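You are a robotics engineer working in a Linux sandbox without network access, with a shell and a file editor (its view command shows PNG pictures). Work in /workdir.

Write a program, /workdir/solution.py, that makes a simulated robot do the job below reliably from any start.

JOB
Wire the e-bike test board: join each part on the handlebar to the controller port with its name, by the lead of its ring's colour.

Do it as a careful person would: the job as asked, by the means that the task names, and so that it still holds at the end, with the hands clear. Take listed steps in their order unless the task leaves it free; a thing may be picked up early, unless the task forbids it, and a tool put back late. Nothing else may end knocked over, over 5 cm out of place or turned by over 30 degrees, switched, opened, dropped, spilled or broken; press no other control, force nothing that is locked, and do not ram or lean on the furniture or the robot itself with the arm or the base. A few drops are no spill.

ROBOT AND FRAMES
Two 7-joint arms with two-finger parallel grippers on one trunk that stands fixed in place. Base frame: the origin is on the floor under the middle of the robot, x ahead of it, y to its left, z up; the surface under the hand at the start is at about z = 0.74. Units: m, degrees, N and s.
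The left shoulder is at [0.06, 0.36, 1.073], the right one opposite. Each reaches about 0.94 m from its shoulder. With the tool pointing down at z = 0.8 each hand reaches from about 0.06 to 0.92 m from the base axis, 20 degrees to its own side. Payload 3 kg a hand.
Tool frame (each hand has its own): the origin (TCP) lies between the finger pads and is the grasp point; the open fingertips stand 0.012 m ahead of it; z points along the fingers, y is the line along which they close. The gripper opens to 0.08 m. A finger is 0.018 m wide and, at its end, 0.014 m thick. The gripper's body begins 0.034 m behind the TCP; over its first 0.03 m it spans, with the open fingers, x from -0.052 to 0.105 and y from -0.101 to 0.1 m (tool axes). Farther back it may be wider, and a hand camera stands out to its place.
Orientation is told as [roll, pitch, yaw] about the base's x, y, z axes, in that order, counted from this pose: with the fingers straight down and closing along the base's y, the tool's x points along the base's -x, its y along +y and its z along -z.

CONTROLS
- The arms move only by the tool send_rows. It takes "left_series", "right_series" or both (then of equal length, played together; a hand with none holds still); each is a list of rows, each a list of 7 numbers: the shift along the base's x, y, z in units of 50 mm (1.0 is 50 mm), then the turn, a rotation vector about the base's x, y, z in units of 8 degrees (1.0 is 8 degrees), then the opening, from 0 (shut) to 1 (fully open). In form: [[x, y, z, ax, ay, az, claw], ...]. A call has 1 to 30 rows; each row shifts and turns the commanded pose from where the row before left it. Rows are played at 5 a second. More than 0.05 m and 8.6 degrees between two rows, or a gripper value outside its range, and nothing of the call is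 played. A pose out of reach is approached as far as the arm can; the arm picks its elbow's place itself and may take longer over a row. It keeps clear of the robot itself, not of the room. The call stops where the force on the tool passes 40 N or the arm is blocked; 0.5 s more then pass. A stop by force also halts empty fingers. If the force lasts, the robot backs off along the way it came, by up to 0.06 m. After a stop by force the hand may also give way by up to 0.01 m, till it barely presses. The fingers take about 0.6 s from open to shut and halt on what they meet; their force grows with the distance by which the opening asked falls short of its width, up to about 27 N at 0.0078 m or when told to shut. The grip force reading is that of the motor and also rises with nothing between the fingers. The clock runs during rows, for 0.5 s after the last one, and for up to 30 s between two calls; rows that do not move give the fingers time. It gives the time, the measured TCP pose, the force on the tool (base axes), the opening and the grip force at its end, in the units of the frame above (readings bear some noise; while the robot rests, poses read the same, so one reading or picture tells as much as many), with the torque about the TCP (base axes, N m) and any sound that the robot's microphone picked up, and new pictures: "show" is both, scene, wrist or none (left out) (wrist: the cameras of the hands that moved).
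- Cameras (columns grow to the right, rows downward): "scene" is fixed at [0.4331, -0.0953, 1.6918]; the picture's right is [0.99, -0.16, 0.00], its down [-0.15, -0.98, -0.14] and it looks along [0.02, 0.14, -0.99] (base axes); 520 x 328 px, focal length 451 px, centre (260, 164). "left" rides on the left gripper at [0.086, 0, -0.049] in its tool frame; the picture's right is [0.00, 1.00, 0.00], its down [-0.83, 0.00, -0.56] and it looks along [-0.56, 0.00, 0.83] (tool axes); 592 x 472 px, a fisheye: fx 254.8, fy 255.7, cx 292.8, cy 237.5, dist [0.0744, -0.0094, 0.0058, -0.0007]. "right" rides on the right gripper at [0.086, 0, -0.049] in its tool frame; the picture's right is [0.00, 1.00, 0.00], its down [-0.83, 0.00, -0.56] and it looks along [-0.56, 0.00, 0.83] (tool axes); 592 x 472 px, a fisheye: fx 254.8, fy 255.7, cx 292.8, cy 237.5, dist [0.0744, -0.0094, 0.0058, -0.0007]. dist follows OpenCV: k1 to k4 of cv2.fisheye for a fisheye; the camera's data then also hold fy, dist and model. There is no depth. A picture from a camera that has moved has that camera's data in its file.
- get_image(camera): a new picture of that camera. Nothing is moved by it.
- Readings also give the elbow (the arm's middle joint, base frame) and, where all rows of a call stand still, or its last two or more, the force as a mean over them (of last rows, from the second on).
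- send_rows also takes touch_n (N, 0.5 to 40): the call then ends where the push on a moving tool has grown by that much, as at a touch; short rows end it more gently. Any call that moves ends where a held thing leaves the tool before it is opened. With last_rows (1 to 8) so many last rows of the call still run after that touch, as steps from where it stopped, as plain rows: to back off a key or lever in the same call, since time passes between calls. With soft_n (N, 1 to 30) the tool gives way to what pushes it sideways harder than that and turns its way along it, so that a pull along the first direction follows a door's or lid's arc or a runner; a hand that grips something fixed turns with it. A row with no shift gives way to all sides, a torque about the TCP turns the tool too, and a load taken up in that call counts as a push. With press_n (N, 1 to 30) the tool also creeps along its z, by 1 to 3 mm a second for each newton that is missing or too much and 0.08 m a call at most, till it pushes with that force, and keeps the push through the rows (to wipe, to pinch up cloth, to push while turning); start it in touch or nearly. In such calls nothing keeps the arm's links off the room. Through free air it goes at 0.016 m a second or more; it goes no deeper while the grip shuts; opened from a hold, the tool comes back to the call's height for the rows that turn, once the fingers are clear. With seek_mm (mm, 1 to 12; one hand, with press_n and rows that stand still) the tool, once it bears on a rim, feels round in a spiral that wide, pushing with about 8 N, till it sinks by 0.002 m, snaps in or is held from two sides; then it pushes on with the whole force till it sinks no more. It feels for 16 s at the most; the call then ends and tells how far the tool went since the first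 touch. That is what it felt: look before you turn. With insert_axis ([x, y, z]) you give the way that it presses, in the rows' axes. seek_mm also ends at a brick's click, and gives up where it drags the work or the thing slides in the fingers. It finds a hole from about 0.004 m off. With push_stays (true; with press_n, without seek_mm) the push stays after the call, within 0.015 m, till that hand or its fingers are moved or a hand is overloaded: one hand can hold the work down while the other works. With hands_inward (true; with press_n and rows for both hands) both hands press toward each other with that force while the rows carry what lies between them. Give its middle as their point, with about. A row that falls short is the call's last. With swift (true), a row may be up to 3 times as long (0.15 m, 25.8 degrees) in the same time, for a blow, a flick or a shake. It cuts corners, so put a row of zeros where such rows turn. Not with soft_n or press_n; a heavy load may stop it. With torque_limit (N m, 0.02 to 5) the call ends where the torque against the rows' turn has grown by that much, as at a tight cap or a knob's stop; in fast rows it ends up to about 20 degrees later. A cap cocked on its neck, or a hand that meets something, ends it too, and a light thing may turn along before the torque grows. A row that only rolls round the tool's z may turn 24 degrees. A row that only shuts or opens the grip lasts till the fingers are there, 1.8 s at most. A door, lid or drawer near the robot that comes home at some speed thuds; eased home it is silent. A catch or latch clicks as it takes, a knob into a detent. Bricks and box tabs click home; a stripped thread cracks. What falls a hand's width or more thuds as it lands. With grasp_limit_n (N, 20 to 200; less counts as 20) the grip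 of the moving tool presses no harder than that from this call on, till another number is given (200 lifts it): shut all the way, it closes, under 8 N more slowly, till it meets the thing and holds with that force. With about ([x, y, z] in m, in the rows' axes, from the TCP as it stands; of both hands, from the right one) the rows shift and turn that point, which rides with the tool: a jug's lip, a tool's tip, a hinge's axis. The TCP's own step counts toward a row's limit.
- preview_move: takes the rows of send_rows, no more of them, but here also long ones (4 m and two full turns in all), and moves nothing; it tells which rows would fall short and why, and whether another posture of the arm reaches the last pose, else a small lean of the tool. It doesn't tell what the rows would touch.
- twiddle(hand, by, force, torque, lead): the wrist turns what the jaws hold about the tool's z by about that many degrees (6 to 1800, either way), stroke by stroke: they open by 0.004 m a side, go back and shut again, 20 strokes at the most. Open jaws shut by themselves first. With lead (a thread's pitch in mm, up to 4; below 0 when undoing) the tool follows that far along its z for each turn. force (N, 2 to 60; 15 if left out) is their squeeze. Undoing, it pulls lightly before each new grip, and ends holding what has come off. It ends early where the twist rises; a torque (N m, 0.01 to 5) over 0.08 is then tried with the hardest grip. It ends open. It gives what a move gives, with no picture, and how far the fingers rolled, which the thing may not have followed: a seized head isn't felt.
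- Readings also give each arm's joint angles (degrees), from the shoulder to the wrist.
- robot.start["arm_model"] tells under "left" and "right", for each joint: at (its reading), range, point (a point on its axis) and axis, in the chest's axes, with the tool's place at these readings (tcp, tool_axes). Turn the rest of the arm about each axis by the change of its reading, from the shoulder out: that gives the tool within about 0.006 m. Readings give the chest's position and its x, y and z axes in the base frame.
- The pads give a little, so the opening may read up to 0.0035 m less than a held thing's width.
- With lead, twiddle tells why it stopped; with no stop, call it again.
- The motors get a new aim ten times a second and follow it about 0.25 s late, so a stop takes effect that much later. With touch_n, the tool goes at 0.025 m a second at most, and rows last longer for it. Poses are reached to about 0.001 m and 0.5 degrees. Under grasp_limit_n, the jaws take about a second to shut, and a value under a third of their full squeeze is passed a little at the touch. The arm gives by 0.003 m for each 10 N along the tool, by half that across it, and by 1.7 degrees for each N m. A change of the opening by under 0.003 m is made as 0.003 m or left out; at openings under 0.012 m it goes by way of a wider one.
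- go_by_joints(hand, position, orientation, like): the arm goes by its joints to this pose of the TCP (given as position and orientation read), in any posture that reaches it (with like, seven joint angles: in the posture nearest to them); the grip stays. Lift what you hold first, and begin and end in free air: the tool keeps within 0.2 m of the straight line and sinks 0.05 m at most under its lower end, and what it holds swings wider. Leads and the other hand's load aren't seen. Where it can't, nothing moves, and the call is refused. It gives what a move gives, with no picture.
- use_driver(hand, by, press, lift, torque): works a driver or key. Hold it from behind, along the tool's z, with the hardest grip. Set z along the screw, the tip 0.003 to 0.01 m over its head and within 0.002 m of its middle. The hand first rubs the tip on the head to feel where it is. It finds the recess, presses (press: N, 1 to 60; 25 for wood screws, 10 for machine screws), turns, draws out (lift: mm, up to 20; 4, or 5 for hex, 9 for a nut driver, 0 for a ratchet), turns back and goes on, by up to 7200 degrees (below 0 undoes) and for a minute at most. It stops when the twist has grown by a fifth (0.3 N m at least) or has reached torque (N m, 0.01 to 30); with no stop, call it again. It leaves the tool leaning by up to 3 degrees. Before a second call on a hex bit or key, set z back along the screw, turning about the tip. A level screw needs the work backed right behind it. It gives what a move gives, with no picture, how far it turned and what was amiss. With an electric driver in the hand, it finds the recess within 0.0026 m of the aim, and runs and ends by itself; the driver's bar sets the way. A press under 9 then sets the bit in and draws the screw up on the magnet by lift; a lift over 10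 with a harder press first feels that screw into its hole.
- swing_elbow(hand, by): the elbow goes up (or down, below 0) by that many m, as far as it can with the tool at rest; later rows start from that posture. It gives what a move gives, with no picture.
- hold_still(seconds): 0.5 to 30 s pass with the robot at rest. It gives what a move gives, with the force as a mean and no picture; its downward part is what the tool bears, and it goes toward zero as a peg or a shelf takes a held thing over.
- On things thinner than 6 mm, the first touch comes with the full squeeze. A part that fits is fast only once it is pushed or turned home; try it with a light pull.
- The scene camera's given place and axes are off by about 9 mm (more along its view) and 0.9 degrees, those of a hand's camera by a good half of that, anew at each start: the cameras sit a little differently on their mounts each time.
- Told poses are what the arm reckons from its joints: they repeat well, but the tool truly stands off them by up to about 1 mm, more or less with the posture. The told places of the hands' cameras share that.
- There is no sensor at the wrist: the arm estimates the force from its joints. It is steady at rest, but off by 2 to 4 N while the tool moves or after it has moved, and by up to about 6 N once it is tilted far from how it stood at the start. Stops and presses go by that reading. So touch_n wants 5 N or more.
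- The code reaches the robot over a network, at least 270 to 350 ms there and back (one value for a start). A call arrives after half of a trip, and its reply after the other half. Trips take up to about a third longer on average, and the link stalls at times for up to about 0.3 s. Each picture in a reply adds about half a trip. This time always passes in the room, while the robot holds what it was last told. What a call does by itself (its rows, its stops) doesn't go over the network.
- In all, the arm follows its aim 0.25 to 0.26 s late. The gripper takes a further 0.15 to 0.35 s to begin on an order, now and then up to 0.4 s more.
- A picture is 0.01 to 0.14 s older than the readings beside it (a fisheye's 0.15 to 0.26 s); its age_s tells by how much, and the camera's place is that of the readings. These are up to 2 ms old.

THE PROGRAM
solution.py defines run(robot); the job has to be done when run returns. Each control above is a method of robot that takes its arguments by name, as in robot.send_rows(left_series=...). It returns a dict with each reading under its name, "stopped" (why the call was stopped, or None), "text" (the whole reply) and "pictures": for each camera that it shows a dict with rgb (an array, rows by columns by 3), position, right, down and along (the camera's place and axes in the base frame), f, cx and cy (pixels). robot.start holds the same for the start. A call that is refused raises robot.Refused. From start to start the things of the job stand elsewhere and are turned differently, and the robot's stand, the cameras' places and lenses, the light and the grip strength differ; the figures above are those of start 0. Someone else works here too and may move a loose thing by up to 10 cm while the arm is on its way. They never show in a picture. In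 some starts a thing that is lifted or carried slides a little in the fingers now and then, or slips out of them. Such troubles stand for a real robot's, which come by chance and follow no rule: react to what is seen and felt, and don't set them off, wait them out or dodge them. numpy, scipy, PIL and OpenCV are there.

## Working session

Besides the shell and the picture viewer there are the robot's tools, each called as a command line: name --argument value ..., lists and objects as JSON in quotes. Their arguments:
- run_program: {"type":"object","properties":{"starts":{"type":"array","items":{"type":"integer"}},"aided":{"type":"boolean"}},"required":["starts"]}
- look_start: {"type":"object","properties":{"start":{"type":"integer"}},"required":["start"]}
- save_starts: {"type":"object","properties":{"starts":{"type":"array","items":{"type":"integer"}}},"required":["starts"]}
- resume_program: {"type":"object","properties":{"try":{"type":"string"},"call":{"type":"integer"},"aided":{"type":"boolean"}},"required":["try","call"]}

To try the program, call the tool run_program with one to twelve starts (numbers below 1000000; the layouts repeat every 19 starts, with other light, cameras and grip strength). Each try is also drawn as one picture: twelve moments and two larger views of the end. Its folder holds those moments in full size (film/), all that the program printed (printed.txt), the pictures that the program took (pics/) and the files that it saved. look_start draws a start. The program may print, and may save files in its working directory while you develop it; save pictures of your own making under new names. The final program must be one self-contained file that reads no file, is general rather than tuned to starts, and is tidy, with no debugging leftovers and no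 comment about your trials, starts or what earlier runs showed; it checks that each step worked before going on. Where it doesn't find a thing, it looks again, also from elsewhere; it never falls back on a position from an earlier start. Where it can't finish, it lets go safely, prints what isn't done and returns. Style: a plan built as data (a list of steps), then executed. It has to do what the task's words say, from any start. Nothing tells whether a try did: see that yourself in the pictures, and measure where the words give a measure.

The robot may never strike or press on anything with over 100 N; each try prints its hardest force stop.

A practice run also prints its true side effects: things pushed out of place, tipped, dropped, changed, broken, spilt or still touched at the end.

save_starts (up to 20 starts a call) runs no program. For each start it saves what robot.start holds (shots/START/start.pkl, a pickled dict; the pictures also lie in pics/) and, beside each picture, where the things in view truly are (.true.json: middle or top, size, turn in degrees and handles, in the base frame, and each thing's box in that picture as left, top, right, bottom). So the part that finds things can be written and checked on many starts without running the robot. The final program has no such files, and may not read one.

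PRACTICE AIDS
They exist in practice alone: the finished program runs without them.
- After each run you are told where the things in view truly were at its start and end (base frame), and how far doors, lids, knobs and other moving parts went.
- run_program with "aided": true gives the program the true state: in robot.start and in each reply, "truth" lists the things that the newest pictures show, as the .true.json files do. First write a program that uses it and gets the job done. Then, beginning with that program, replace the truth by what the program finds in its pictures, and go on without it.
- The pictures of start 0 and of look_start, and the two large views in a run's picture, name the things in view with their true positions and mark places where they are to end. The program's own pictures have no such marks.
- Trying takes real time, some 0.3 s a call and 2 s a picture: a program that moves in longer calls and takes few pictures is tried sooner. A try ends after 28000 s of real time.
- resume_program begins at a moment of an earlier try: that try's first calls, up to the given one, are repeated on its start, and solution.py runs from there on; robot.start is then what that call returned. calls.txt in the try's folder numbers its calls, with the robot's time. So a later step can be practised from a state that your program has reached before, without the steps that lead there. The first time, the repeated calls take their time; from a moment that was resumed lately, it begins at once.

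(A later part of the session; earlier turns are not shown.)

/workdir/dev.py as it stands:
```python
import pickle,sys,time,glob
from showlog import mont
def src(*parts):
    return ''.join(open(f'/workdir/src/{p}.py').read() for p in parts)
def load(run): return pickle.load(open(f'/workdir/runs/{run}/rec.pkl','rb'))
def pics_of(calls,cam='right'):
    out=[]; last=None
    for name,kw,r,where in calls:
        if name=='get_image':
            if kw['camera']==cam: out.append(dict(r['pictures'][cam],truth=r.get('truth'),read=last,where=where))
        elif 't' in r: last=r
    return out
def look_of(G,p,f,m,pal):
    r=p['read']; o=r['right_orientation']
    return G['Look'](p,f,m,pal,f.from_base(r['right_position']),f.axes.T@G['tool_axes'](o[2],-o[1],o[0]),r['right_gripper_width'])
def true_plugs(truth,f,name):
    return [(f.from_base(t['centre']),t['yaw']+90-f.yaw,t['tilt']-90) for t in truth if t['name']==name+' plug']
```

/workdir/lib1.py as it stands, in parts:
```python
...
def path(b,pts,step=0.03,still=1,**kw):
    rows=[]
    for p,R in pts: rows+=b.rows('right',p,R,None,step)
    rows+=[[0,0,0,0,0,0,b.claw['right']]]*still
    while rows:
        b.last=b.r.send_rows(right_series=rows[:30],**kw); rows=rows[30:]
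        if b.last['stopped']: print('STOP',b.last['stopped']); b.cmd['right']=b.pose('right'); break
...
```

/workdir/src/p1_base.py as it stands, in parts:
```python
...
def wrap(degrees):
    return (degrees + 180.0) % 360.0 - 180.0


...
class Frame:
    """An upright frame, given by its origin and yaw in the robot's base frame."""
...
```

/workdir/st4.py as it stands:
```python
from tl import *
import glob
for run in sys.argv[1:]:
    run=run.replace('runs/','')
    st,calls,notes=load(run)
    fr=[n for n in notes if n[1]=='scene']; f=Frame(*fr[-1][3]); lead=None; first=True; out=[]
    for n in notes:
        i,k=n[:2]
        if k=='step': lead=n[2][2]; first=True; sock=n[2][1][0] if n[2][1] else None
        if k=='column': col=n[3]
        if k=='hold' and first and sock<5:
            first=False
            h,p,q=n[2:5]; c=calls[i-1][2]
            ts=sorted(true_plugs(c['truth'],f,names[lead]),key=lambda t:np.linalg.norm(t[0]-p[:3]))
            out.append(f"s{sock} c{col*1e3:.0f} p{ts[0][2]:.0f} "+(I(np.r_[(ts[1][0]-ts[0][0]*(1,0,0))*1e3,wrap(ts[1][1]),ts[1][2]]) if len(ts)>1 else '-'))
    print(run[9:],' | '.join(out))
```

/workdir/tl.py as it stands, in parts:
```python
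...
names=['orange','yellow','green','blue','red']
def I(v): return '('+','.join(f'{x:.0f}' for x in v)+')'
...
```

run_program --starts '[200,201,202,203,204,205,206,207,208,209,210,211]' --aided true

```text
start 200: the program ran to its end; ended at 1169 s after 517 calls; force stops 1, the hardest at 40 N; side effects: none; picture: runs/046_start200/film.png
truly, at the start (base frame, m): orange lead middle [0.627, -0.129, 0.743]; orange plug middle [0.492, -0.012, 0.747], turned 52.0 degrees; orange plug middle [0.753, -0.254, 0.746], turned -136.0 degrees; yellow lead middle [0.611, 0.036, 0.743]; yellow plug middle [0.48, 0.156, 0.746], turned 48.0 degrees; yellow plug middle [0.743, -0.084, 0.746], turned -132.0 degrees; green lead middle [0.498, -0.048, 0.743]; green plug middle [0.369, 0.074, 0.746], turned 47.0 degrees; green plug middle [0.617, -0.179, 0.746], turned -142.0 degrees; blue lead middle [0.571, -0.09, 0.743]; blue plug middle [0.463, 0.051, 0.747], turned 37.0 degrees; blue plug middle [0.681, -0.23, 0.747], turned -144.0 degrees; red lead middle [0.551, 0.003, 0.743]; red plug middle [0.426, 0.13, 0.746], turned 44.0 degrees; red plug middle [0.676, -0.124, 0.746], turned -136.0 degrees
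truly, at the end (base frame, m): orange lead middle [0.507, 0.089, 0.8]; orange plug middle [0.536, 0.218, 0.835], turned -45.0 degrees; orange plug middle [0.605, 0.075, 0.78], turned -45.0 degrees; yellow lead middle [0.54, 0.053, 0.788]; yellow plug middle [0.603, 0.15, 0.835], turned -45.0 degrees; yellow plug middle [0.577, 0.103, 0.779], turned -43.0 degrees; green lead middle [0.629, -0.026, 0.78]; green plug middle [0.67, 0.083, 0.835], turned -45.0 degrees; green plug middle [0.69, -0.01, 0.78], turned -45.0 degrees; blue lead middle [0.638, -0.037, 0.776]; blue plug middle [0.737, 0.016, 0.835], turned -45.0 degrees; blue plug middle [0.633, 0.046, 0.78], turned -45.0 degrees; red lead middle [0.678, -0.085, 0.795]; red plug middle [0.805, -0.051, 0.835], turned -44.0 degrees; red plug middle [0.662, 0.018, 0.78], turned -45.0 degrees
Setback with the yellow lead (take): its plug could not be laid so that the hand can take it squarely.
Setback with the yellow lead (take): its plug could not be laid so that the hand can take it squarely.
All five leads are wired.
real s 1982 cpu 92 sim 1169.1

start 201: the program ran to its end; ended at 975 s after 427 calls; force stops 0; side effects: none; picture: runs/046_start201/film.png
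truly, at the start (base frame, m): orange lead middle [0.551, -0.101, 0.743]; orange plug middle [0.412, 0.01, 0.746], turned 51.0 degrees; orange plug middle [0.69, -0.212, 0.746], turned -129.0 degrees; yellow lead middle [0.541, 0.04, 0.743]; yellow plug middle [0.417, 0.168, 0.746], turned 44.0 degrees; yellow plug middle [0.664, -0.087, 0.746], turned -136.0 degrees; green lead middle [0.449, -0.073, 0.743]; green plug middle [0.33, 0.059, 0.746], turned 42.0 degrees; green plug middle [0.567, -0.206, 0.746], turned -138.0 degrees; blue lead middle [0.489, -0.032, 0.744]; blue plug middle [0.364, 0.093, 0.746], turned 45.0 degrees; blue plug middle [0.615, -0.158, 0.747], turned -135.0 degrees; red lead middle [0.596, -0.073, 0.743]; red plug middle [0.454, 0.035, 0.746], turned 53.0 degrees; red plug middle [0.738, -0.18, 0.746], turned -127.0 degrees
truly, at the end (base frame, m): orange lead middle [0.445, 0.084, 0.799]; orange plug middle [0.465, 0.218, 0.835], turned -45.0 degrees; orange plug middle [0.534, 0.075, 0.78], turned -45.0 degrees; yellow lead middle [0.473, 0.048, 0.801]; yellow plug middle [0.532, 0.15, 0.835], turned -45.0 degrees; yellow plug middle [0.506, 0.103, 0.78], turned -45.0 degrees; green lead middle [0.571, -0.033, 0.799]; green plug middle [0.599, 0.083, 0.835], turned -45.0 degrees; green plug middle [0.619, -0.01, 0.78], turned -46.0 degrees; blue lead middle [0.572, -0.042, 0.79]; blue plug middle [0.563, 0.046, 0.78], turned 135.0 degrees; blue plug middle [0.667, 0.016, 0.835], turned 135.0 degrees; red lead middle [0.606, -0.082, 0.792]; red plug middle [0.734, -0.051, 0.835], turned -45.0 degrees; red plug middle [0.591, 0.018, 0.78], turned -45.0 degrees
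Setback with the green lead (take): no plug of it lies where the hand can take it.
All five leads are wired.
real s 1799 cpu 85 sim 974.7

start 202: the program ran to its end; ended at 984 s after 442 calls; force stops 2, the hardest at 40 N; side effects: none; picture: runs/046_start202/film.png
truly, at the start (base frame, m): orange lead middle [0.507, -0.099, 0.743]; orange plug middle [0.377, 0.022, 0.746], turned 47.0 degrees; orange plug middle [0.636, -0.221, 0.746], turned -133.0 degrees; yellow lead middle [0.525, 0.059, 0.746]; yellow plug middle [0.39, 0.173, 0.746], turned 46.0 degrees; yellow plug middle [0.676, -0.033, 0.758], turned -112.0 degrees; green lead middle [0.441, -0.067, 0.743]; green plug middle [0.316, 0.06, 0.746], turned 45.0 degrees; green plug middle [0.566, -0.193, 0.746], turned -135.0 degrees; blue lead middle [0.591, -0.024, 0.746]; blue plug middle [0.486, 0.119, 0.746], turned -149.0 degrees; blue plug middle [0.721, -0.144, 0.746], turned 52.0 degrees; red lead middle [0.557, -0.076, 0.743]; red plug middle [0.443, 0.061, 0.746], turned 40.0 degrees; red plug middle [0.672, -0.212, 0.746], turned -140.0 degrees
truly, at the end (base frame, m): orange lead middle [0.436, 0.088, 0.798]; orange plug middle [0.465, 0.218, 0.835], turned -45.0 degrees; orange plug middle [0.534, 0.075, 0.779], turned -45.0 degrees; yellow lead middle [0.469, 0.051, 0.793]; yellow plug middle [0.506, 0.103, 0.78], turned -45.0 degrees; yellow plug middle [0.532, 0.15, 0.835], turned -45.0 degrees; green lead middle [0.583, -0.039, 0.797]; green plug middle [0.6, 0.083, 0.835], turned -45.0 degrees; green plug middle [0.619, -0.01, 0.78], turned -45.0 degrees; blue lead middle [0.56, -0.039, 0.784]; blue plug middle [0.667, 0.016, 0.835], turned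 -45.0 degrees; blue plug middle [0.562, 0.046, 0.779], turned -45.0 degrees; red lead middle [0.605, -0.082, 0.791]; red plug middle [0.734, -0.051, 0.834], turned -44.0 degrees; red plug middle [0.591, 0.018, 0.779], turned -45.0 degrees
Setback with the orange lead (plug_in): the plug has shifted too far in the fingers.
All five leads are wired.
real s 1813 cpu 74 sim 984.3

start 203: the program ran to its end; ended at 918 s after 410 calls; force stops 1, the hardest at 40 N; side effects: none; picture: runs/046_start203/film.png
truly, at the start (base frame, m): orange lead middle [0.502, -0.105, 0.743]; orange plug middle [0.374, 0.019, 0.746], turned 45.0 degrees; orange plug middle [0.628, -0.23, 0.746], turned -135.0 degrees; yellow lead middle [0.532, 0.023, 0.743]; yellow plug middle [0.409, 0.152, 0.746], turned 44.0 degrees; yellow plug middle [0.655, -0.105, 0.746], turned -136.0 degrees; green lead middle [0.446, -0.071, 0.743]; green plug middle [0.321, 0.056, 0.746], turned 44.0 degrees; green plug middle [0.569, -0.199, 0.746], turned -136.0 degrees; blue lead middle [0.48, -0.026, 0.743]; blue plug middle [0.355, 0.101, 0.746], turned 44.0 degrees; blue plug middle [0.604, -0.153, 0.746], turned -136.0 degrees; red lead middle [0.565, -0.074, 0.743]; red plug middle [0.434, 0.046, 0.746], turned 48.0 degrees; red plug middle [0.696, -0.193, 0.746], turned -132.0 degrees
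truly, at the end (base frame, m): orange lead middle [0.439, 0.086, 0.8]; orange plug middle [0.465, 0.218, 0.835], turned -45.0 degrees; orange plug middle [0.534, 0.075, 0.78], turned -45.0 degrees; yellow lead middle [0.469, 0.05, 0.8]; yellow plug middle [0.532, 0.15, 0.835], turned -45.0 degrees; yellow plug middle [0.506, 0.103, 0.78], turned -45.0 degrees; green lead middle [0.583, -0.039, 0.797]; green plug middle [0.6, 0.083, 0.835], turned -45.0 degrees; green plug middle [0.619, -0.01, 0.78], turned -45.0 degrees; blue lead middle [0.561, -0.039, 0.786]; blue plug middle [0.667, 0.016, 0.835], turned -45.0 degrees; blue plug middle [0.563, 0.046, 0.78], turned -45.0 degrees; red lead middle [0.605, -0.082, 0.794]; red plug middle [0.734, -0.051, 0.835], turned -45.0 degrees; red plug middle [0.591, 0.018, 0.78], turned -45.0 degrees
Setback with the green lead (take): no plug of it lies where the hand can take it.
All five leads are wired.
real s 1650 cpu 60 sim 917.5

start 204: the program ran to its end; ended at 852 s after 385 calls; force stops 0; side effects: none; picture: runs/046_start204/film.png
truly, at the start (base frame, m): orange lead middle [0.53, -0.117, 0.743]; orange plug middle [0.4, 0.005, 0.746], turned 47.0 degrees; orange plug middle [0.659, -0.239, 0.746], turned -133.0 degrees; yellow lead middle [0.537, 0.019, 0.743]; yellow plug middle [0.413, 0.147, 0.746], turned 44.0 degrees; yellow plug middle [0.66, -0.109, 0.746], turned -136.0 degrees; green lead middle [0.415, -0.047, 0.743]; green plug middle [0.291, 0.08, 0.746], turned 44.0 degrees; green plug middle [0.539, -0.175, 0.746], turned -136.0 degrees; blue lead middle [0.475, -0.013, 0.743]; blue plug middle [0.349, 0.113, 0.746], turned 45.0 degrees; blue plug middle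 [0.601, -0.138, 0.746], turned -135.0 degrees; red lead middle [0.543, -0.049, 0.743]; red plug middle [0.422, 0.081, 0.746], turned 43.0 degrees; red plug middle [0.664, -0.179, 0.746], turned -137.0 degrees
truly, at the end (base frame, m): orange lead middle [0.438, 0.086, 0.799]; orange plug middle [0.465, 0.218, 0.835], turned -45.0 degrees; orange plug middle [0.534, 0.075, 0.78], turned -45.0 degrees; yellow lead middle [0.468, 0.05, 0.799]; yellow plug middle [0.532, 0.15, 0.835], turned -45.0 degrees; yellow plug middle [0.506, 0.103, 0.78], turned -45.0 degrees; green lead middle [0.584, -0.039, 0.796]; green plug middle [0.599, 0.083, 0.834], turned -44.0 degrees; green plug middle [0.619, -0.01, 0.78], turned -45.0 degrees; blue lead middle [0.56, -0.038, 0.784]; blue plug middle [0.667, 0.016, 0.834], turned -44.0 degrees; blue plug middle [0.563, 0.046, 0.78], turned -45.0 degrees; red lead middle [0.606, -0.082, 0.793]; red plug middle [0.734, -0.051, 0.835], turned -45.0 degrees; red plug middle [0.591, 0.018, 0.78], turned -45.0 degrees
All five leads are wired.
real s 1560 cpu 55 sim 852.0

start 205: the program ran to its end; ended at 787 s after 355 calls; force stops 0; side effects: none; picture: runs/046_start205/film.png
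truly, at the start (base frame, m): orange lead middle [0.529, -0.148, 0.744]; orange plug middle [0.418, -0.01, 0.746], turned 38.0 degrees; orange plug middle [0.648, -0.28, 0.746], turned -138.0 degrees; yellow lead middle [0.563, 0.007, 0.743]; yellow plug middle [0.432, 0.126, 0.746], turned 45.0 degrees; yellow plug middle [0.681, -0.122, 0.747], turned -145.0 degrees; green lead middle [0.464, -0.073, 0.743]; green plug middle [0.328, 0.039, 0.746], turned 45.0 degrees; green plug middle [0.606, -0.178, 0.746], turned -130.0 degrees; blue lead middle [0.556, -0.116, 0.743]; blue plug middle [0.438, 0.017, 0.746], turned 42.0 degrees; blue plug middle [0.675, -0.248, 0.746], turned -139.0 degrees; red lead middle [0.656, -0.083, 0.743]; red plug middle [0.538, 0.048, 0.747], turned 36.0 degrees; red plug middle [0.782, -0.208, 0.746], turned -135.0 degrees
truly, at the end (base frame, m): orange lead middle [0.474, 0.051, 0.799]; orange plug middle [0.501, 0.182, 0.835], turned -44.0 degrees; orange plug middle [0.57, 0.039, 0.78], turned -45.0 degrees; yellow lead middle [0.505, 0.014, 0.798]; yellow plug middle [0.567, 0.115, 0.835], turned -45.0 degrees; yellow plug middle [0.541, 0.068, 0.78], turned -45.0 degrees; green lead middle [0.592, -0.062, 0.78]; green plug middle [0.635, 0.048, 0.835], turned -45.0 degrees; green plug middle [0.655, -0.045, 0.78], turned -45.0 degrees; blue lead middle [0.603, -0.074, 0.776]; blue plug middle [0.702, -0.019, 0.835], turned -44.0 degrees; blue plug middle [0.598, 0.011, 0.779], turned -45.0 degrees; red lead middle [0.641, -0.12, 0.797]; red plug middle [0.769, -0.086, 0.835], turned -45.0 degrees; red plug middle [0.626, -0.017, 0.78], turned -44.0 degrees
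All five leads are wired.
real s 1413 cpu 52 sim 787.3

start 206: the program ran to its end; ended at 792 s after 351 calls; force stops 0; side effects: none; picture: runs/046_start206/film.png
truly, at the start (base frame, m): orange lead middle [0.447, -0.027, 0.743]; orange plug middle [0.321, 0.098, 0.746], turned 45.0 degrees; orange plug middle [0.573, -0.153, 0.746], turned -135.0 degrees; yellow lead middle [0.489, 0.081, 0.743]; yellow plug middle [0.361, 0.204, 0.746], turned 46.0 degrees; yellow plug middle [0.616, -0.042, 0.746], turned -134.0 degrees; green lead middle [0.379, -0.031, 0.743]; green plug middle [0.253, 0.094, 0.746], turned 45.0 degrees; green plug middle [0.505, -0.157, 0.746], turned -135.0 degrees; blue lead middle [0.44, 0.023, 0.743]; blue plug middle [0.314, 0.148, 0.746], turned 45.0 degrees; blue plug middle [0.566, -0.103, 0.746], turned -135.0 degrees; red lead middle [0.546, -0.014, 0.743]; red plug middle [0.407, 0.097, 0.746], turned 51.0 degrees; red plug middle [0.685, -0.125, 0.746], turned -129.0 degrees
truly, at the end (base frame, m): orange lead middle [0.404, 0.121, 0.8]; orange plug middle [0.43, 0.253, 0.835], turned -45.0 degrees; orange plug middle [0.499, 0.11, 0.78], turned -45.0 degrees; yellow lead middle [0.433, 0.086, 0.798]; yellow plug middle [0.497, 0.186, 0.835], turned -45.0 degrees; yellow plug middle [0.471, 0.138, 0.78], turned -45.0 degrees; green lead middle [0.546, -0.003, 0.795]; green plug middle [0.564, 0.119, 0.835], turned -44.0 degrees; green plug middle [0.584, 0.025, 0.78], turned -45.0 degrees; blue lead middle [0.525, -0.003, 0.786]; blue plug middle [0.631, 0.051, 0.835], turned -45.0 degrees; blue plug middle [0.527, 0.082, 0.78], turned -45.0 degrees; red lead middle [0.57, -0.046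, 0.793]; red plug middle [0.698, -0.016, 0.835], turned -45.0 degrees; red plug middle [0.556, 0.053, 0.78], turned -45.0 degrees
All five leads are wired.
real s 1432 cpu 50 sim 792.2

start 207: the program ran to its end; ended at 782 s after 354 calls; force stops 0; side effects: none; picture: runs/046_start207/film.png
truly, at the start (base frame, m): orange lead middle [0.529, -0.122, 0.744]; orange plug middle [0.4, 0.0, 0.746], turned 46.0 degrees; orange plug middle [0.644, -0.253, 0.746], turned -147.0 degrees; yellow lead middle [0.587, -0.008, 0.743]; yellow plug middle [0.465, 0.122, 0.746], turned 43.0 degrees; yellow plug middle [0.709, -0.137, 0.746], turned -137.0 degrees; green lead middle [0.472, -0.09, 0.744]; green plug middle [0.349, 0.034, 0.746], turned 39.0 degrees; green plug middle [0.589, -0.218, 0.747], turned -148.0 degrees; blue lead middle [0.497, -0.061, 0.743]; blue plug middle [0.369, 0.062, 0.746], turned 46.0 degrees; blue plug middle [0.626, -0.184, 0.746], turned -134.0 degrees; red lead middle [0.571, -0.064, 0.743]; red plug middle [0.439, 0.055, 0.746], turned 48.0 degrees; red plug middle [0.703, -0.182, 0.746], turned -132.0 degrees
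truly, at the end (base frame, m): orange lead middle [0.474, 0.051, 0.799]; orange plug middle [0.5, 0.182, 0.835], turned -45.0 degrees; orange plug middle [0.57, 0.039, 0.78], turned -45.0 degrees; yellow lead middle [0.503, 0.015, 0.799]; yellow plug middle [0.568, 0.115, 0.835], turned -45.0 degrees; yellow plug middle [0.541, 0.068, 0.779], turned -45.0 degrees; green lead middle [0.618, -0.073, 0.794]; green plug middle [0.635, 0.048, 0.835], turned -45.0 degrees; green plug middle [0.655, -0.045, 0.78], turned -45.0 degrees; blue lead middle [0.596, -0.074, 0.784]; blue plug middle [0.702, -0.019, 0.835], turned -45.0 degrees; blue plug middle [0.598, 0.011, 0.779], turned -45.0 degrees; red lead middle [0.641, -0.117, 0.791]; red plug middle [0.769, -0.087, 0.834], turned -44.0 degrees; red plug middle [0.626, -0.017, 0.78], turned -45.0 degrees
All five leads are wired.
real s 1368 cpu 52 sim 781.9

start 208: the program ran to its end; ended at 773 s after 339 calls; force stops 1, the hardest at 40 N; side effects: none; picture: runs/046_start208/film.png
truly, at the start (base frame, m): orange lead middle [0.544, -0.14, 0.743]; orange plug middle [0.42, -0.013, 0.746], turned 44.0 degrees; orange plug middle [0.669, -0.267, 0.746], turned -136.0 degrees; yellow lead middle [0.62, -0.066, 0.743]; yellow plug middle [0.494, 0.06, 0.746], turned 42.0 degrees; yellow plug middle [0.745, -0.191, 0.746], turned -135.0 degrees; green lead middle [0.467, -0.099, 0.743]; green plug middle [0.34, 0.026, 0.746], turned 45.0 degrees; green plug middle [0.593, -0.224, 0.746], turned -135.0 degrees; blue lead middle [0.508, -0.06, 0.743]; blue plug middle [0.384, 0.066, 0.746], turned 45.0 degrees; blue plug middle [0.633, -0.187, 0.746], turned -135.0 degrees; red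 lead middle [0.577, 0.0, 0.743]; red plug middle [0.449, 0.123, 0.746], turned 46.0 degrees; red plug middle [0.704, -0.124, 0.746], turned -134.0 degrees
truly, at the end (base frame, m): orange lead middle [0.482, 0.052, 0.798]; orange plug middle [0.5, 0.182, 0.835], turned -45.0 degrees; orange plug middle [0.57, 0.039, 0.78], turned -45.0 degrees; yellow lead middle [0.506, 0.014, 0.798]; yellow plug middle [0.568, 0.115, 0.835], turned -45.0 degrees; yellow plug middle [0.541, 0.068, 0.78], turned -45.0 degrees; green lead middle [0.616, -0.074, 0.796]; green plug middle [0.635, 0.048, 0.835], turned -45.0 degrees; green plug middle [0.655, -0.045, 0.78], turned -45.0 degrees; blue lead middle [0.596, -0.074, 0.785]; blue plug middle [0.702, -0.019, 0.835], turned -45.0 degrees; blue plug middle [0.598, 0.011, 0.78], turned -45.0 degrees; red lead middle [0.642, -0.119, 0.793]; red plug middle [0.769, -0.087, 0.835], turned -45.0 degrees; red plug middle [0.626, -0.017, 0.78], turned -45.0 degrees
All five leads are wired.
real s 1391 cpu 52 sim 772.6

start 209: the program ran to its end; ended at 742 s after 338 calls; force stops 0; side effects: none; picture: runs/046_start209/film.png
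truly, at the start (base frame, m): orange lead middle [0.502, -0.077, 0.743]; orange plug middle [0.378, 0.05, 0.746], turned 44.0 degrees; orange plug middle [0.626, -0.204, 0.746], turned -136.0 degrees; yellow lead middle [0.543, 0.039, 0.743]; yellow plug middle [0.42, 0.168, 0.746], turned 43.0 degrees; yellow plug middle [0.665, -0.09, 0.746], turned -137.0 degrees; green lead middle [0.43, -0.043, 0.743]; green plug middle [0.314, 0.092, 0.746], turned 40.0 degrees; green plug middle [0.545, -0.178, 0.746], turned -140.0 degrees; blue lead middle [0.475, -0.013, 0.743]; blue plug middle [0.349, 0.113, 0.746], turned 45.0 degrees; blue plug middle [0.601, -0.138, 0.746], turned -135.0 degrees; red lead middle [0.545, -0.037, 0.743]; red plug middle [0.416, 0.086, 0.746], turned 47.0 degrees; red plug middle [0.674, -0.159, 0.746], turned -133.0 degrees
truly, at the end (base frame, m): orange lead middle [0.439, 0.086, 0.801]; orange plug middle [0.465, 0.218, 0.835], turned -46.0 degrees; orange plug middle [0.534, 0.075, 0.78], turned -45.0 degrees; yellow lead middle [0.469, 0.05, 0.8]; yellow plug middle [0.532, 0.15, 0.835], turned -45.0 degrees; yellow plug middle [0.506, 0.103, 0.78], turned -45.0 degrees; green lead middle [0.582, -0.038, 0.794]; green plug middle [0.599, 0.083, 0.835], turned -45.0 degrees; green plug middle [0.619, -0.01, 0.78], turned -45.0 degrees; blue lead middle [0.56, -0.039, 0.785]; blue plug middle [0.667, 0.016, 0.835], turned -45.0 degrees; blue plug middle [0.563, 0.046, 0.78], turned -45.0 degrees; red lead middle [0.606, -0.082, 0.793]; red plug middle [0.734, -0.051, 0.835], turned -44.0 degrees; red plug middle [0.591, 0.018, 0.78], turned -45.0 degrees
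All five leads are wired.
real s 1290 cpu 47 sim 741.4

start 210: the program ran to its end; ended at 858 s after 391 calls; force stops 0; side effects: none; picture: runs/046_start210/film.png
truly, at the start (base frame, m): orange lead middle [0.447, -0.027, 0.743]; orange plug middle [0.321, 0.098, 0.746], turned 45.0 degrees; orange plug middle [0.573, -0.153, 0.746], turned -135.0 degrees; yellow lead middle [0.494, 0.065, 0.743]; yellow plug middle [0.368, 0.19, 0.746], turned 45.0 degrees; yellow plug middle [0.62, -0.06, 0.746], turned -135.0 degrees; green lead middle [0.477, -0.109, 0.743]; green plug middle [0.345, 0.01, 0.746], turned 48.0 degrees; green plug middle [0.608, -0.229, 0.746], turned -132.0 degrees; blue lead middle [0.44, 0.023, 0.743]; blue plug middle [0.314, 0.148, 0.746], turned 45.0 degrees; blue plug middle [0.566, -0.103, 0.746], turned -135.0 degrees; red lead middle [0.507, 0.0, 0.743]; red plug middle [0.38, 0.125, 0.746], turned 45.0 degrees; red plug middle [0.633, -0.124, 0.746], turned -135.0 degrees
truly, at the end (base frame, m): orange lead middle [0.404, 0.121, 0.798]; orange plug middle [0.43, 0.253, 0.835], turned -45.0 degrees; orange plug middle [0.499, 0.11, 0.78], turned -45.0 degrees; yellow lead middle [0.433, 0.085, 0.798]; yellow plug middle [0.497, 0.186, 0.835], turned -45.0 degrees; yellow plug middle [0.471, 0.138, 0.779], turned -46.0 degrees; green lead middle [0.549, -0.002, 0.793]; green plug middle [0.564, 0.119, 0.835], turned -45.0 degrees; green plug middle [0.584, 0.025, 0.78], turned -45.0 degrees; blue lead middle [0.526, -0.004, 0.785]; blue plug middle [0.631, 0.051, 0.835], turned -45.0 degrees; blue plug middle [0.527, 0.082, 0.78], turned -45.0 degrees; red lead middle [0.57, -0.046, 0.792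]; red plug middle [0.698, -0.016, 0.835], turned -45.0 degrees; red plug middle [0.556, 0.053, 0.78], turned -45.0 degrees
Setback with the green lead (take): no plug of it lies where the hand can take it.
All five leads are wired.
real s 1526 cpu 62 sim 857.4

start 211: the program ran to its end; ended at 750 s after 337 calls; force stops 0; side effects: none; picture: runs/046_start211/film.png
truly, at the start (base frame, m): orange lead middle [0.574, -0.065, 0.745]; orange plug middle [0.507, 0.099, 0.747], turned 22.0 degrees; orange plug middle [0.665, -0.217, 0.746], turned -142.0 degrees; yellow lead middle [0.554, 0.011, 0.744]; yellow plug middle [0.432, 0.14, 0.746], turned 41.0 degrees; yellow plug middle [0.664, -0.126, 0.747], turned -150.0 degrees; green lead middle [0.466, -0.101, 0.743]; green plug middle [0.336, 0.021, 0.746], turned 47.0 degrees; green plug middle [0.595, -0.223, 0.746], turned -133.0 degrees; blue lead middle [0.467, -0.01, 0.743]; blue plug middle [0.341, 0.115, 0.746], turned 45.0 degrees; blue plug middle [0.594, -0.135, 0.746], turned -135.0 degrees; red lead middle [0.6, -0.062, 0.743]; red plug middle [0.455, 0.037, 0.746], turned 50.0 degrees; red plug middle [0.743, -0.165, 0.746], turned -132.0 degrees
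truly, at the end (base frame, m): orange lead middle [0.438, 0.087, 0.799]; orange plug middle [0.465, 0.218, 0.835], turned -45.0 degrees; orange plug middle [0.534, 0.075, 0.78], turned -45.0 degrees; yellow lead middle [0.47, 0.05, 0.797]; yellow plug middle [0.532, 0.15, 0.835], turned -45.0 degrees; yellow plug middle [0.506, 0.103, 0.779], turned -45.0 degrees; green lead middle [0.582, -0.038, 0.796]; green plug middle [0.599, 0.083, 0.835], turned -45.0 degrees; green plug middle [0.619, -0.01, 0.78], turned -45.0 degrees; blue lead middle [0.561, -0.039, 0.784]; blue plug middle [0.667, 0.016, 0.835], turned -45.0 degrees; blue plug middle [0.562, 0.046, 0.779], turned -45.0 degrees; red lead middle [0.605, -0.081, 0.791]; red plug middle [0.734, -0.051, 0.834], turned -45.0 degrees; red plug middle [0.591, 0.018, 0.78], turned -45.0 degrees
All five leads are wired.
real s 1345 cpu 48 sim 750.1
```

```bash
cd /workdir; for s in 200 202 203 208; do echo == $s; python tl.py 046_start$s | grep -B3 "limit at" | cut -c1-190; done; python st6.py 046; python st4.py runs/046* | cut -c1-170
```

```text
== 200
  #249 hover pinch (382,-100,15,113,15) o27 c1.5 fit (380,-96,6,123,11)0.81 true (382,-98,6,122,0)
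  #263 sv 21202  found (457,-109,6,54,0)0.79 (155,-162,7,148,12)0.75 true (155,-162,7,146,0) (459,-110,7,55,0)
  #265 hover sq (454,-114,15,54,20) o22 c0.0 fit (458,-110,6,55,-1)0.92 true (459,-110,7,55,0)
    #265 t619 send/pick (455,-115,15,55,20,-0) F(-1,0,0) w22.0  the force on the tool passed its limit at 40 
== 202
    #198 t458 send/pick (213,-133,19,13,28,-0) F(3,1,2) w19.8  the force on the tool changed by as much as  
  #212 sv 10022  found (194,-149,6,13,0)0.86 true (194,-149,6,13,0)
  #214 hover sq (189,-150,16,13,28) o22 c0.0 fit (195,-149,6,13,-1)0.88 true (194,-149,6,13,0)
    #215 t492 send/grip/close_on (189,-151,15,13,28,-0) F(3,1,0) w12.2  the force on the tool passed its limit at 40 
== 203
#284 t647 take (1, 28.0) yellow
  #292 sv 01002  found (178,-117,6,18,0)0.89 true (177,-117,7,18,0)
  #294 hover sq (173,-120,16,18,28) o20 c0.4 fit (178,-118,6,18,-0)0.90 true (177,-117,7,18,0)
    #294 t672 send/pick (173,-122,15,18,28,0) F(1,2,1) w20.0  the force on the tool passed its limit at 40 
== 208
  #231 hover pinch (171,-39,15,123,15) o52 c3.8 fit (170,-34,6,0,0)0.90 true (170,-34,7,1,0)
  #245 sv 00002  found (301,-112,6,-1,0)0.73 (-46,-54,6,162,0)0.74 true (-47,-54,7,162,0) (300,-111,6,-3,0)
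  #247 hover sq (295,-111,15,-1,20) o22 c0.0 fit (300,-113,6,-2,-1)0.74 true (300,-111,6,-3,0)
    #247 t576 send/pick (295,-112,15,-1,20,0) F(-0,1,1) w22.2  the force on the tool passed its limit at 40 
157 129
(array([ 0,  0,  3, 29, 45, 32,  7,  3,  4,  2,  2,  2,  0,  0]), array([-2.5, -2. , -1.5, -1. , -0.5,  0. ,  0.5,  1. ,  1.5,  2. ,  2.5,
        3. ,  3.5,  4. ,  4.5]))
046_start200 99 lean 28 cost 0.7 dz 3.0 2.9 (True, False) F 1.5 w 11.5 u 0.15
046_start200 265 lean 20 cost 0.0 dz -0.7 -0.6 (True, False) F 0.2 w 11.9 u 0.45
046_start201 349 lean 28 cost 0.0 dz 1.6 1.6 (False, False) F -1.1 w 11.3 u 0.24
046_start201 365 lean 28 cost 0.0 dz 1.5 1.4 (False, False) F -1.4 w 11.9 u 0.28
046_start202 198 lean 28 cost 0.9 dz 3.1 3.0 (True, False) F 1.8 w 11.5 u 0.21
046_start202 214 lean 28 cost 0.0 dz -0.6 -0.5 (False, True) F 6.3 w 12.2 u 0.19
046_start202 236 lean 28 cost 0.0 dz 1.2 1.1 (False, False) F -0.6 w 12.2 u 0.18
046_start203 49 lean 28 cost 1.0 dz 2.8 2.7 (True, False) F 4.0 w 11.2 u 0.22
046_start203 294 lean 28 cost 0.4 dz -0.4 -0.6 (True, False) F 1.3 w 11.9 u 0.17
046_start204 126 lean 20 cost 0.8 dz 1.7 2.0 (False, False) F 3.8 w 11.4 u 0.15
046_start205 224 lean 28 cost 1.8 dz 2.3 2.6 (True, False) F 2.9 w 11.8 u 0.17
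046_start206 125 lean 20 cost 0.1 dz 2.0 1.7 (False, False) F -1.9 w 11.6 u 0.15
046_start206 141 lean 20 cost 0.0 dz 1.5 1.5 (False, False) F 0.0 w 11.6 u 0.29
046_start207 50 lean 28 cost 0.8 dz 2.9 2.8 (True, False) F 2.0 w 11.4 u 0.33
046_start208 247 lean 20 cost 0.0 dz -0.4 -0.3 (True, False) F 1.2 w 12.0 u 0.29
046_start209 74 lean 20 cost 0.1 dz 1.3 1.2 (False, False) F 2.2 w 11.7 u 0.22
200 s0 c0 p6 (255,-120,7,17,0) | s2 c0 p6 (249,-116,7,22,0) | s1 c0 p0 (249,-126,7,11,0) | s4 c-15 p3 (246,-122,7,14,0) | s3 c30 p1 (277,-132,7,9,0)
201 s4 c0 p1 (32,-255,-149,-96,-79) | s4 c0 p1 (258,-113,8,17,0) | s1 c0 p0 (254,-116,9,3,-7) | s2 c-25 p2 (190,-79,8,-100,0) | s0 c0 p1 (262,-119,8,16,0) | s3 c-60 p0 (2
202 s0 c0 p1 (255,-95,7,23,0) | s4 c0 p4 (263,-123,7,11,0) | s1 c0 p0 (257,-133,7,13,0) | s2 c-20 p0 (242,-135,7,15,0) | s3 c-55 p2 (210,-134,7,28,0)
203 s1 c0 p0 (264,-112,7,6,0) | s4 c0 p0 (-23,-255,-149,-117,-79) | s4 c0 p0 (257,-153,7,3,0) | s2 c-25 p1 (233,-161,7,12,0) | s0 c0 p1 (258,-118,7,16,0) | s3 c-55 p1 (20
204 s4 c0 p2 (249,-128,6,12,0) | s1 c0 p0 (255,-152,6,5,0) | s2 c-25 p0 (234,-123,6,23,0) | s0 c0 p0 (259,-108,7,18,-8) | s3 c-55 p7 (213,-128,6,31,0)
205 s2 c0 p0 (259,-114,6,13,0) | s1 c0 p1 (257,-138,6,-0,0) | s4 c-15 p0 (241,-168,6,5,0) | s0 c0 p1 (258,-139,6,9,0) | s3 c30 p1 (278,-127,6,11,0)
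206 s4 c0 p1 (260,-134,7,8,0) | s1 c0 p0 (257,-125,7,13,0) | s2 c-20 p0 (240,-123,7,18,0) | s0 c0 p1 (259,-130,7,13,0) | s3 c-60 p0 (205,-142,7,27,0)
207 s4 c0 p2 (259,-120,7,12,0) | s1 c0 p0 (258,-132,7,10,0) | s2 c-20 p0 (239,-161,7,6,0) | s0 c0 p0 (258,-141,7,8,0) | s3 c-55 p1 (209,-128,7,29,0)
208 s4 c0 p1 (248,-224,6,-10,0) | s1 c0 p0 (264,-113,7,7,0) | s2 c-10 p0 (249,-120,7,16,0) | s0 c0 p0 (260,-137,7,7,0) | s3 c-55 p0 (226,-127,7,29,0)
209 s4 c0 p0 (262,-121,7,11,0) | s1 c0 p2 (259,-125,7,13,0) | s2 c-20 p1 (238,-139,7,12,0) | s0 c0 p0 (258,-120,7,17,0) | s3 c-55 p1 (208,-125,7,28,0)
210 s4 c0 p0 (-23,-257,-148,-111,-77) | s4 c0 p0 (257,-146,7,6,0) | s1 c0 p2 (261,-124,7,13,0) | s2 c-10 p4 (252,-121,7,14,0) | s0 c0 p-3 (257,-128,7,13,0) | s3 c-50 p1 (
211 s4 c0 p0 (263,-115,7,7,-1) | s1 c0 p6 (261,-116,7,16,0) | s2 c-20 p1 (237,-184,7,2,0) | s0 c0 p5 (259,-114,7,15,0) | s3 c-55 p2 (208,-141,7,24,0)
```

```bash
cd /workdir && python tl.py 046_start200 | cut -c1-180 | awk '/yellow/{p=1} /take .* (red|blue|green|orange)/{p=0} p' | head -70
```

```text
#19 t30 take (1, 20.0) yellow
  #21 hover pinch (-189,-46,16,23,28) o27 c6.9 fit (-184,-45,6,-176,1)0.76 true (-185,-44,6,-177,0)
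  #36 sv 22222  found (-209,-139,6,180,0)0.83 (122,-33,6,25,0)0.81 true (-209,-138,7,180,0) (123,-33,7,25,0)
  #38 hover pinch (116,-39,16,73,28) o42 c3.0 fit (122,-33,6,26,0)0.95 true (123,-33,7,25,0)
  #53 sv 12221  found (-47,-140,6,-169,0)0.86 (305,-103,6,4,0)0.81 true (-47,-140,6,-169,0) (305,-103,7,3,0)
  #55 hover sq (299,-103,15,4,20) o22 c0.0 fit (305,-103,6,3,-1)0.94 true (305,-103,7,3,0)
  #66 hold (6.9,8.2,p0) seen (9.4,p4) true (0.6,6.8,8.2) p6
  t5.8  #69 seek 0 end-want (0.3,-0.8,-1.7) SNAP 2s
#73 t169 take (1, 28.0) yellow
  #81 sv 21222  found (174,-119,6,18,0)0.86 true (174,-119,7,17,0)
  #83 hover pinch (177,-116,15,-30,15) o42 c6.2 fit (174,-119,6,16,-1)0.75 true (174,-119,7,17,0)
    #83 t196 send/pick (177,-115,18,-30,15,0) F(-1,-0,1) w43.0  the force on the tool changed by as much as  
  #97 sv 21222  found (155,-147,6,12,0)0.85 true (156,-147,7,12,-2)
  #99 hover sq (149,-148,16,12,28) o18 c0.7 fit (156,-147,6,12,-1)0.89 true (156,-147,7,12,-2)
    #99 t232 send/pick (150,-147,19,12,28,-0) F(-0,-0,1) w17.8  the force on the tool changed by as much as  
  #113 sv 21222  found (181,-85,6,13,0)0.79 true (182,-86,7,14,0)
  #115 hover pinch (179,-86,15,13,15) o18 c1.3 fit (181,-85,6,14,-0)0.92 true (182,-86,7,14,0)
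  #130 sv 21222  found (181,-83,6,13,0)0.78 true (182,-84,6,13,0)
#130 t293 take (1, 28.0) yellow
  #132 hover pinch (179,-84,15,13,15) o18 c1.3 fit (181,-84,6,13,-0)0.93 true (182,-84,6,13,0)
  #146 sv 21222  found (181,-82,6,13,0)0.81 true (182,-83,6,14,0)
  #148 hover pinch (179,-83,15,13,15) o18 c1.3 fit (182,-82,6,14,-0)0.93 true (182,-83,6,14,0)
  #162 sv 21222  found (181,-82,6,13,0)0.80 true (182,-82,6,13,0)
  #164 hover pinch (179,-82,15,13,15) o18 c1.3 fit (181,-82,6,13,-0)0.92 true (182,-82,6,13,0)
  #179 sv 21222  found (181,-81,6,12,0)0.78 true (182,-82,6,13,0)
#359 t831 take (1, 28.0) yellow
  #368 sv 01002  found (181,-82,6,14,0)0.75 true (183,-82,7,14,0)
  #370 hover pinch (181,-82,13,14,0) o18 c1.5 fit (182,-82,6,13,-0)0.94 true (183,-82,7,14,0)
  #384 sv 01002  found (160,-137,6,12,0)0.77 true (161,-137,6,12,0)
  #386 hover sq (155,-138,16,12,28) o22 c0.2 fit (160,-137,6,13,-1)0.91 true (161,-137,6,12,0)
  #392 hold (6.3,9.3,p0) seen (9.6,p1) true (0.5,7.0,9.3) p1
  t5.7  #395 seek 6 end-want (-0.2,-0.0,0.7) SNAP 2s
```

```bash
cd /workdir && python tl.py 046_start202 0 0 130 | cut -c1-170; python tl.py 046_start201 | grep -A14 "take (3, 20" | cut -c1-170; python tl.py 046_start200 0 179 300 | grep -v hold | cut -c1-170
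```

```text
   names [1 0 4 2 3] 1.28
  #19 sv 22222  
#19 t30 take (1, 20.0) yellow
  #21 hover pinch (-214,-47,15,21,15) o27 c6.7 fit (-210,-47,6,-178,1)0.79 true (-212,-46,6,-179,0)
  #36 sv 22222  found (-211,-131,6,-173,0)0.78 (123,-27,6,13,0)0.83 true (-212,-131,6,-173,0) (123,-27,7,13,0)
  #38 hover sq (-205,-131,15,187,20) o22 c5.0 fit (-211,-131,6,-173,-0)0.90 true (-212,-131,6,-173,0)
  #51 hold (6.0,8.3,p0) seen (7.8,p1) true (-0.1,7.3,7.8) p1
  t6.1  #54 seek 0 end-want (-0.5,-0.8,-0.6) SNAP 2s
#58 t145 take (1, 28.0) yellow
  #67 sv 21222  found (173,-93,6,26,0)0.84 true (174,-93,7,26,0)
  #69 hover pinch (173,-95,15,86,15) o56 c3.1 fit (174,-93,6,26,-0)0.95 true (174,-93,7,26,0)
  #84 sv 21222  found (182,-122,6,16,0)0.85 true (182,-121,6,17,0)
  #86 hover sq (171,-127,16,16,28) o20 c1.2 fit (183,-122,6,17,-0)0.89 true (182,-121,6,17,0)
  #92 hold (12.2,9.7,p0) seen (9.7,p2) true (-0.1,12.0,10.0) p0
  t3.8  #95 seek 6 end-want (-0.1,-2.1,-2.3) NO 2s
  #99 hold (12.0,9.7,p0) seen (10.9,p5) true (-0.1,11.0,9.8) p4
  t3.9  #102 seek 6 end-want (-0.0,2.8,-0.4) SNAP 2s
#106 t251 take (2, 20.0) green
  #115 sv 20222  found (-183,-179,6,-180,0)0.87 (171,-181,6,-1,0)0.86 true (-185,-178,6,180,0) (171,-181,6,-0,0)
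  #117 hover sq (165,-181,15,-1,20) o22 c0.0 fit (171,-182,6,-1,-1)0.73 true (171,-181,6,-0,0)
  #128 hold (6.2,8.5,p-0) seen (9.7,p4) true (-0.1,6.2,9.2) p4
  t4.7
#171 t399 take (3, 20.0) blue
  #180 sv 02022  found (-87,-140,6,174,0)0.86 (34,-32,14,-173,-33)0.87 true (-87,-138,8,-6,0) (34,-33,15,20,-32)
  #182 hover pinch (-94,-140,15,14,15) o26 c7.2 fit (-85,-139,6,176,1)0.69 true (-87,-138,8,-6,0)
  #197 sv 02022  found (-130,-142,6,-179,0)0.84 (34,-34,12,177,-29)0.83 true (-129,-141,8,1,2) (33,-34,14,7,-30)
  #199 hover sq (-124,-141,15,181,20) o22 c5.4 fit (-130,-142,6,-178,-0)0.89 true (-129,-141,8,1,2)
  column -25
  #212 hold (6.5,9.6,p0) seen (9.8,p2) true (-0.1,6.9,8.4) p2
  t6.2  #215 seek 2 end-want (0.4,0.4,-0.2) SNAP 2s
#219 t520 take (3, 28.0) blue
  #228 sv 02012  found (190,-80,6,82,0)0.84 true (190,-79,8,-97,0)
  #230 hover sq (189,-86,16,82,28) o22 c0.0 fit (190,-80,6,82,-1)0.85 true (190,-79,8,-97,0)
  #236 hold (5.9,9.3,p-0) seen (9.5,p0) true (0.6,7.0,9.0) p0
  t6.7  #239 seek 8 end-want (-0.3,-0.7,-0.3) SNAP 2s
#243 t571 take (1, 20.0) yellow
  #251 sv 02002  found (163,-35,6,-9,0)0.82 (-188,-30,6,-175,0)0.80 true (-187,-29,8,-174,0) (165,-35,8,-9,0)
  #179 sv 21222  found (181,-81,6,12,0)0.78 true (182,-82,6,13,0)
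#179 t402 take (3, 20.0) blue
  #181 hover sq (250,-178,15,-5,20) o22 c0.0 fit (255,-179,6,-5,-1)0.79 true (256,-179,7,-5,0)
  t8.2  #195 seek 2 end-want (-0.2,1.7,1.1) SNAP 6s
#198 t462 take (3, 28.0) blue
  #207 sv 11212  found (251,-115,6,25,0)0.85 true (252,-116,7,25,0)
  #209 hover sq (246,-118,16,25,28) o22 c0.1 fit (251,-116,6,26,-1)0.82 true (252,-116,7,25,0)
  t5.9  #218 seek 8 end-want (0.2,-0.3,0.1) SNAP 2s
#222 t514 take (0, 20.0) orange
  #231 sv 21202  found (110,-149,6,-176,7)0.66 (467,-142,4,-177,23)0.62 true (110,-149,7,-178,0) (465,-143,7,-2,0)
  #233 hover pinch (465,-142,15,3,15) o18 c1.5 fit (472,-142,2,-179,23)0.75 true (465,-143,7,-2,0)
    #237 t553 send/set_down (358,-112,20,180,-8,0) F(-1,1,1) w11.9  the force on the tool changed by as much as  
  #247 sv 21202  found (381,-98,6,133,12)0.76 (167,-175,7,152,12)0.80 true (167,-175,6,149,0) (382,-98,6,122,0)
  #249 hover pinch (382,-100,15,113,15) o27 c1.5 fit (380,-96,6,123,11)0.81 true (382,-98,6,122,0)
  #263 sv 21202  found (457,-109,6,54,0)0.79 (155,-162,7,148,12)0.75 true (155,-162,7,146,0) (459,-110,7,55,0)
  #265 hover sq (454,-114,15,54,20) o22 c0.0 fit (458,-110,6,55,-1)0.92 true (459,-110,7,55,0)
    #265 t619 send/pick (455,-115,15,55,20,-0) F(-1,0,0) w22.0  the force on the tool passed its limit at 40 
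  t4.8  #279 seek 1 end-want (0.1,0.3,0.4) SNAP 2s
#283 t660 take (0, 28.0) orange
  #291 sv 11202  found (209,-125,3,11,-1)0.72 true (210,-126,7,11,0)
  #293 hover sq (203,-126,16,11,27) o22 c0.0 fit (213,-125,3,11,-1)0.75 true (210,-126,7,11,0)
```

```bash
cd /workdir && cat > st8.py <<'E'
from tl import *
import glob,os
rows=[]
for run in sorted(os.path.basename(p) for a in sys.argv[1:] for p in glob.glob(f'runs/{a}*')):
    st,calls,notes=load(run)
    for n in notes:
        if n[1]!='scene': continue
        i=n[0]; f=Frame(*n[3]); ims=[c for c in calls[:i] if c[0]=='get_image'][-3:]
        for lead,ps in enumerate(n[2]['plugs']):
            ts=[t for c in ims for t in true_plugs(c[2]['truth'],f,names[lead])]
            for p in ps:
                t=min(ts,key=lambda t:np.linalg.norm(t[0]-p['centre']))
                rows.append((run,i,lead,p,t,np.linalg.norm(t[0]-p['centre'])*1e3,abs(wrap(p['heading']-t[1]))))
print(len(rows))
sc=np.array([r[3]['score'] for r in rows]); print(np.histogram(sc,np.arange(0.5,1.01,0.05))[0])
seen=set()
for run,i,lead,p,t,d,h in rows:
    if d>3.5 or 8<h<172 or abs(abs(p['pitch'])-abs(t[2]))>8 or (h>172 and p['score']<0.72):
        key=(run,lead,tuple((t[0]*200).round()))
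        if key in seen: continue
        seen.add(key)
        print(run[4:],i,names[lead],I(np.r_[p['centre']*1e3,p['heading'],p['pitch']]),'%.2f'%p['score'],I(np.r_[t[0]*1e3,wrap(t[1]),t[2]]),'d%.0f h%.0f'%(d,h))
E
python st8.py 039 046
```

```text
1558
[  4  11  19  48 138 264 579 440  55   0]
start106 56 yellow (166,-37,7,-4,10) 0.89 (164,-36,6,-1,0) d2 h3
start106 156 yellow (-187,-31,6,179,0) 0.86 (-191,-30,6,179,0) d4 h0
start109 193 yellow (300,-116,6,-3,0) 0.80 (301,-118,6,7,0) d2 h10
start110 194 yellow (-50,-63,6,-179,9) 0.89 (-51,-64,6,178,0) d1 h3
start111 56 yellow (150,-39,8,-5,13) 0.74 (150,-40,5,1,0) d3 h6
start111 56 blue (157,-117,8,-4,20) 0.80 (158,-118,5,-0,0) d3 h4
start113 162 red (170,-35,6,-2,8) 0.86 (170,-35,6,1,0) d1 h3
start98 361 red (360,-113,7,-171,22) 0.81 (358,-113,7,7,0) d3 h178
start98 361 red (11,-55,8,167,17) 0.50 (11,-54,7,160,0) d1 h7
start200 207 orange (109,-144,6,-177,12) 0.59 (109,-144,7,-178,0) d1 h1
start200 231 orange (467,-142,4,-177,23) 0.62 (465,-143,7,-2,0) d4 h175
start200 247 orange (381,-98,6,133,12) 0.76 (382,-98,6,122,0) d1 h11
start200 247 orange (167,-175,7,152,12) 0.80 (167,-175,6,149,0) d1 h3
start200 263 orange (155,-162,7,148,12) 0.75 (155,-162,7,146,0) d0 h2
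start200 291 orange (209,-125,3,11,-1) 0.72 (210,-126,7,11,0) d4 h0
start201 56 yellow (166,-37,7,-5,12) 0.83 (167,-36,7,-1,0) d2 h4
start201 180 blue (34,-32,14,-173,-33) 0.87 (34,-33,15,20,-32) d1 h167
start203 123 blue (-186,-121,4,-15,33) 0.64 (-188,-121,7,179,0) d3 h166
start207 48 yellow (-172,-29,6,179,0) 0.82 (-175,-29,6,178,0) d4 h0
start210 56 yellow (165,-49,7,-5,13) 0.73 (166,-48,6,-0,0) d2 h5
start210 56 blue (-200,-118,7,-3,23) 0.82 (-198,-117,6,180,0) d2 h177
start210 56 blue (157,-118,8,-4,21) 0.78 (158,-117,6,-0,0) d2 h4
```

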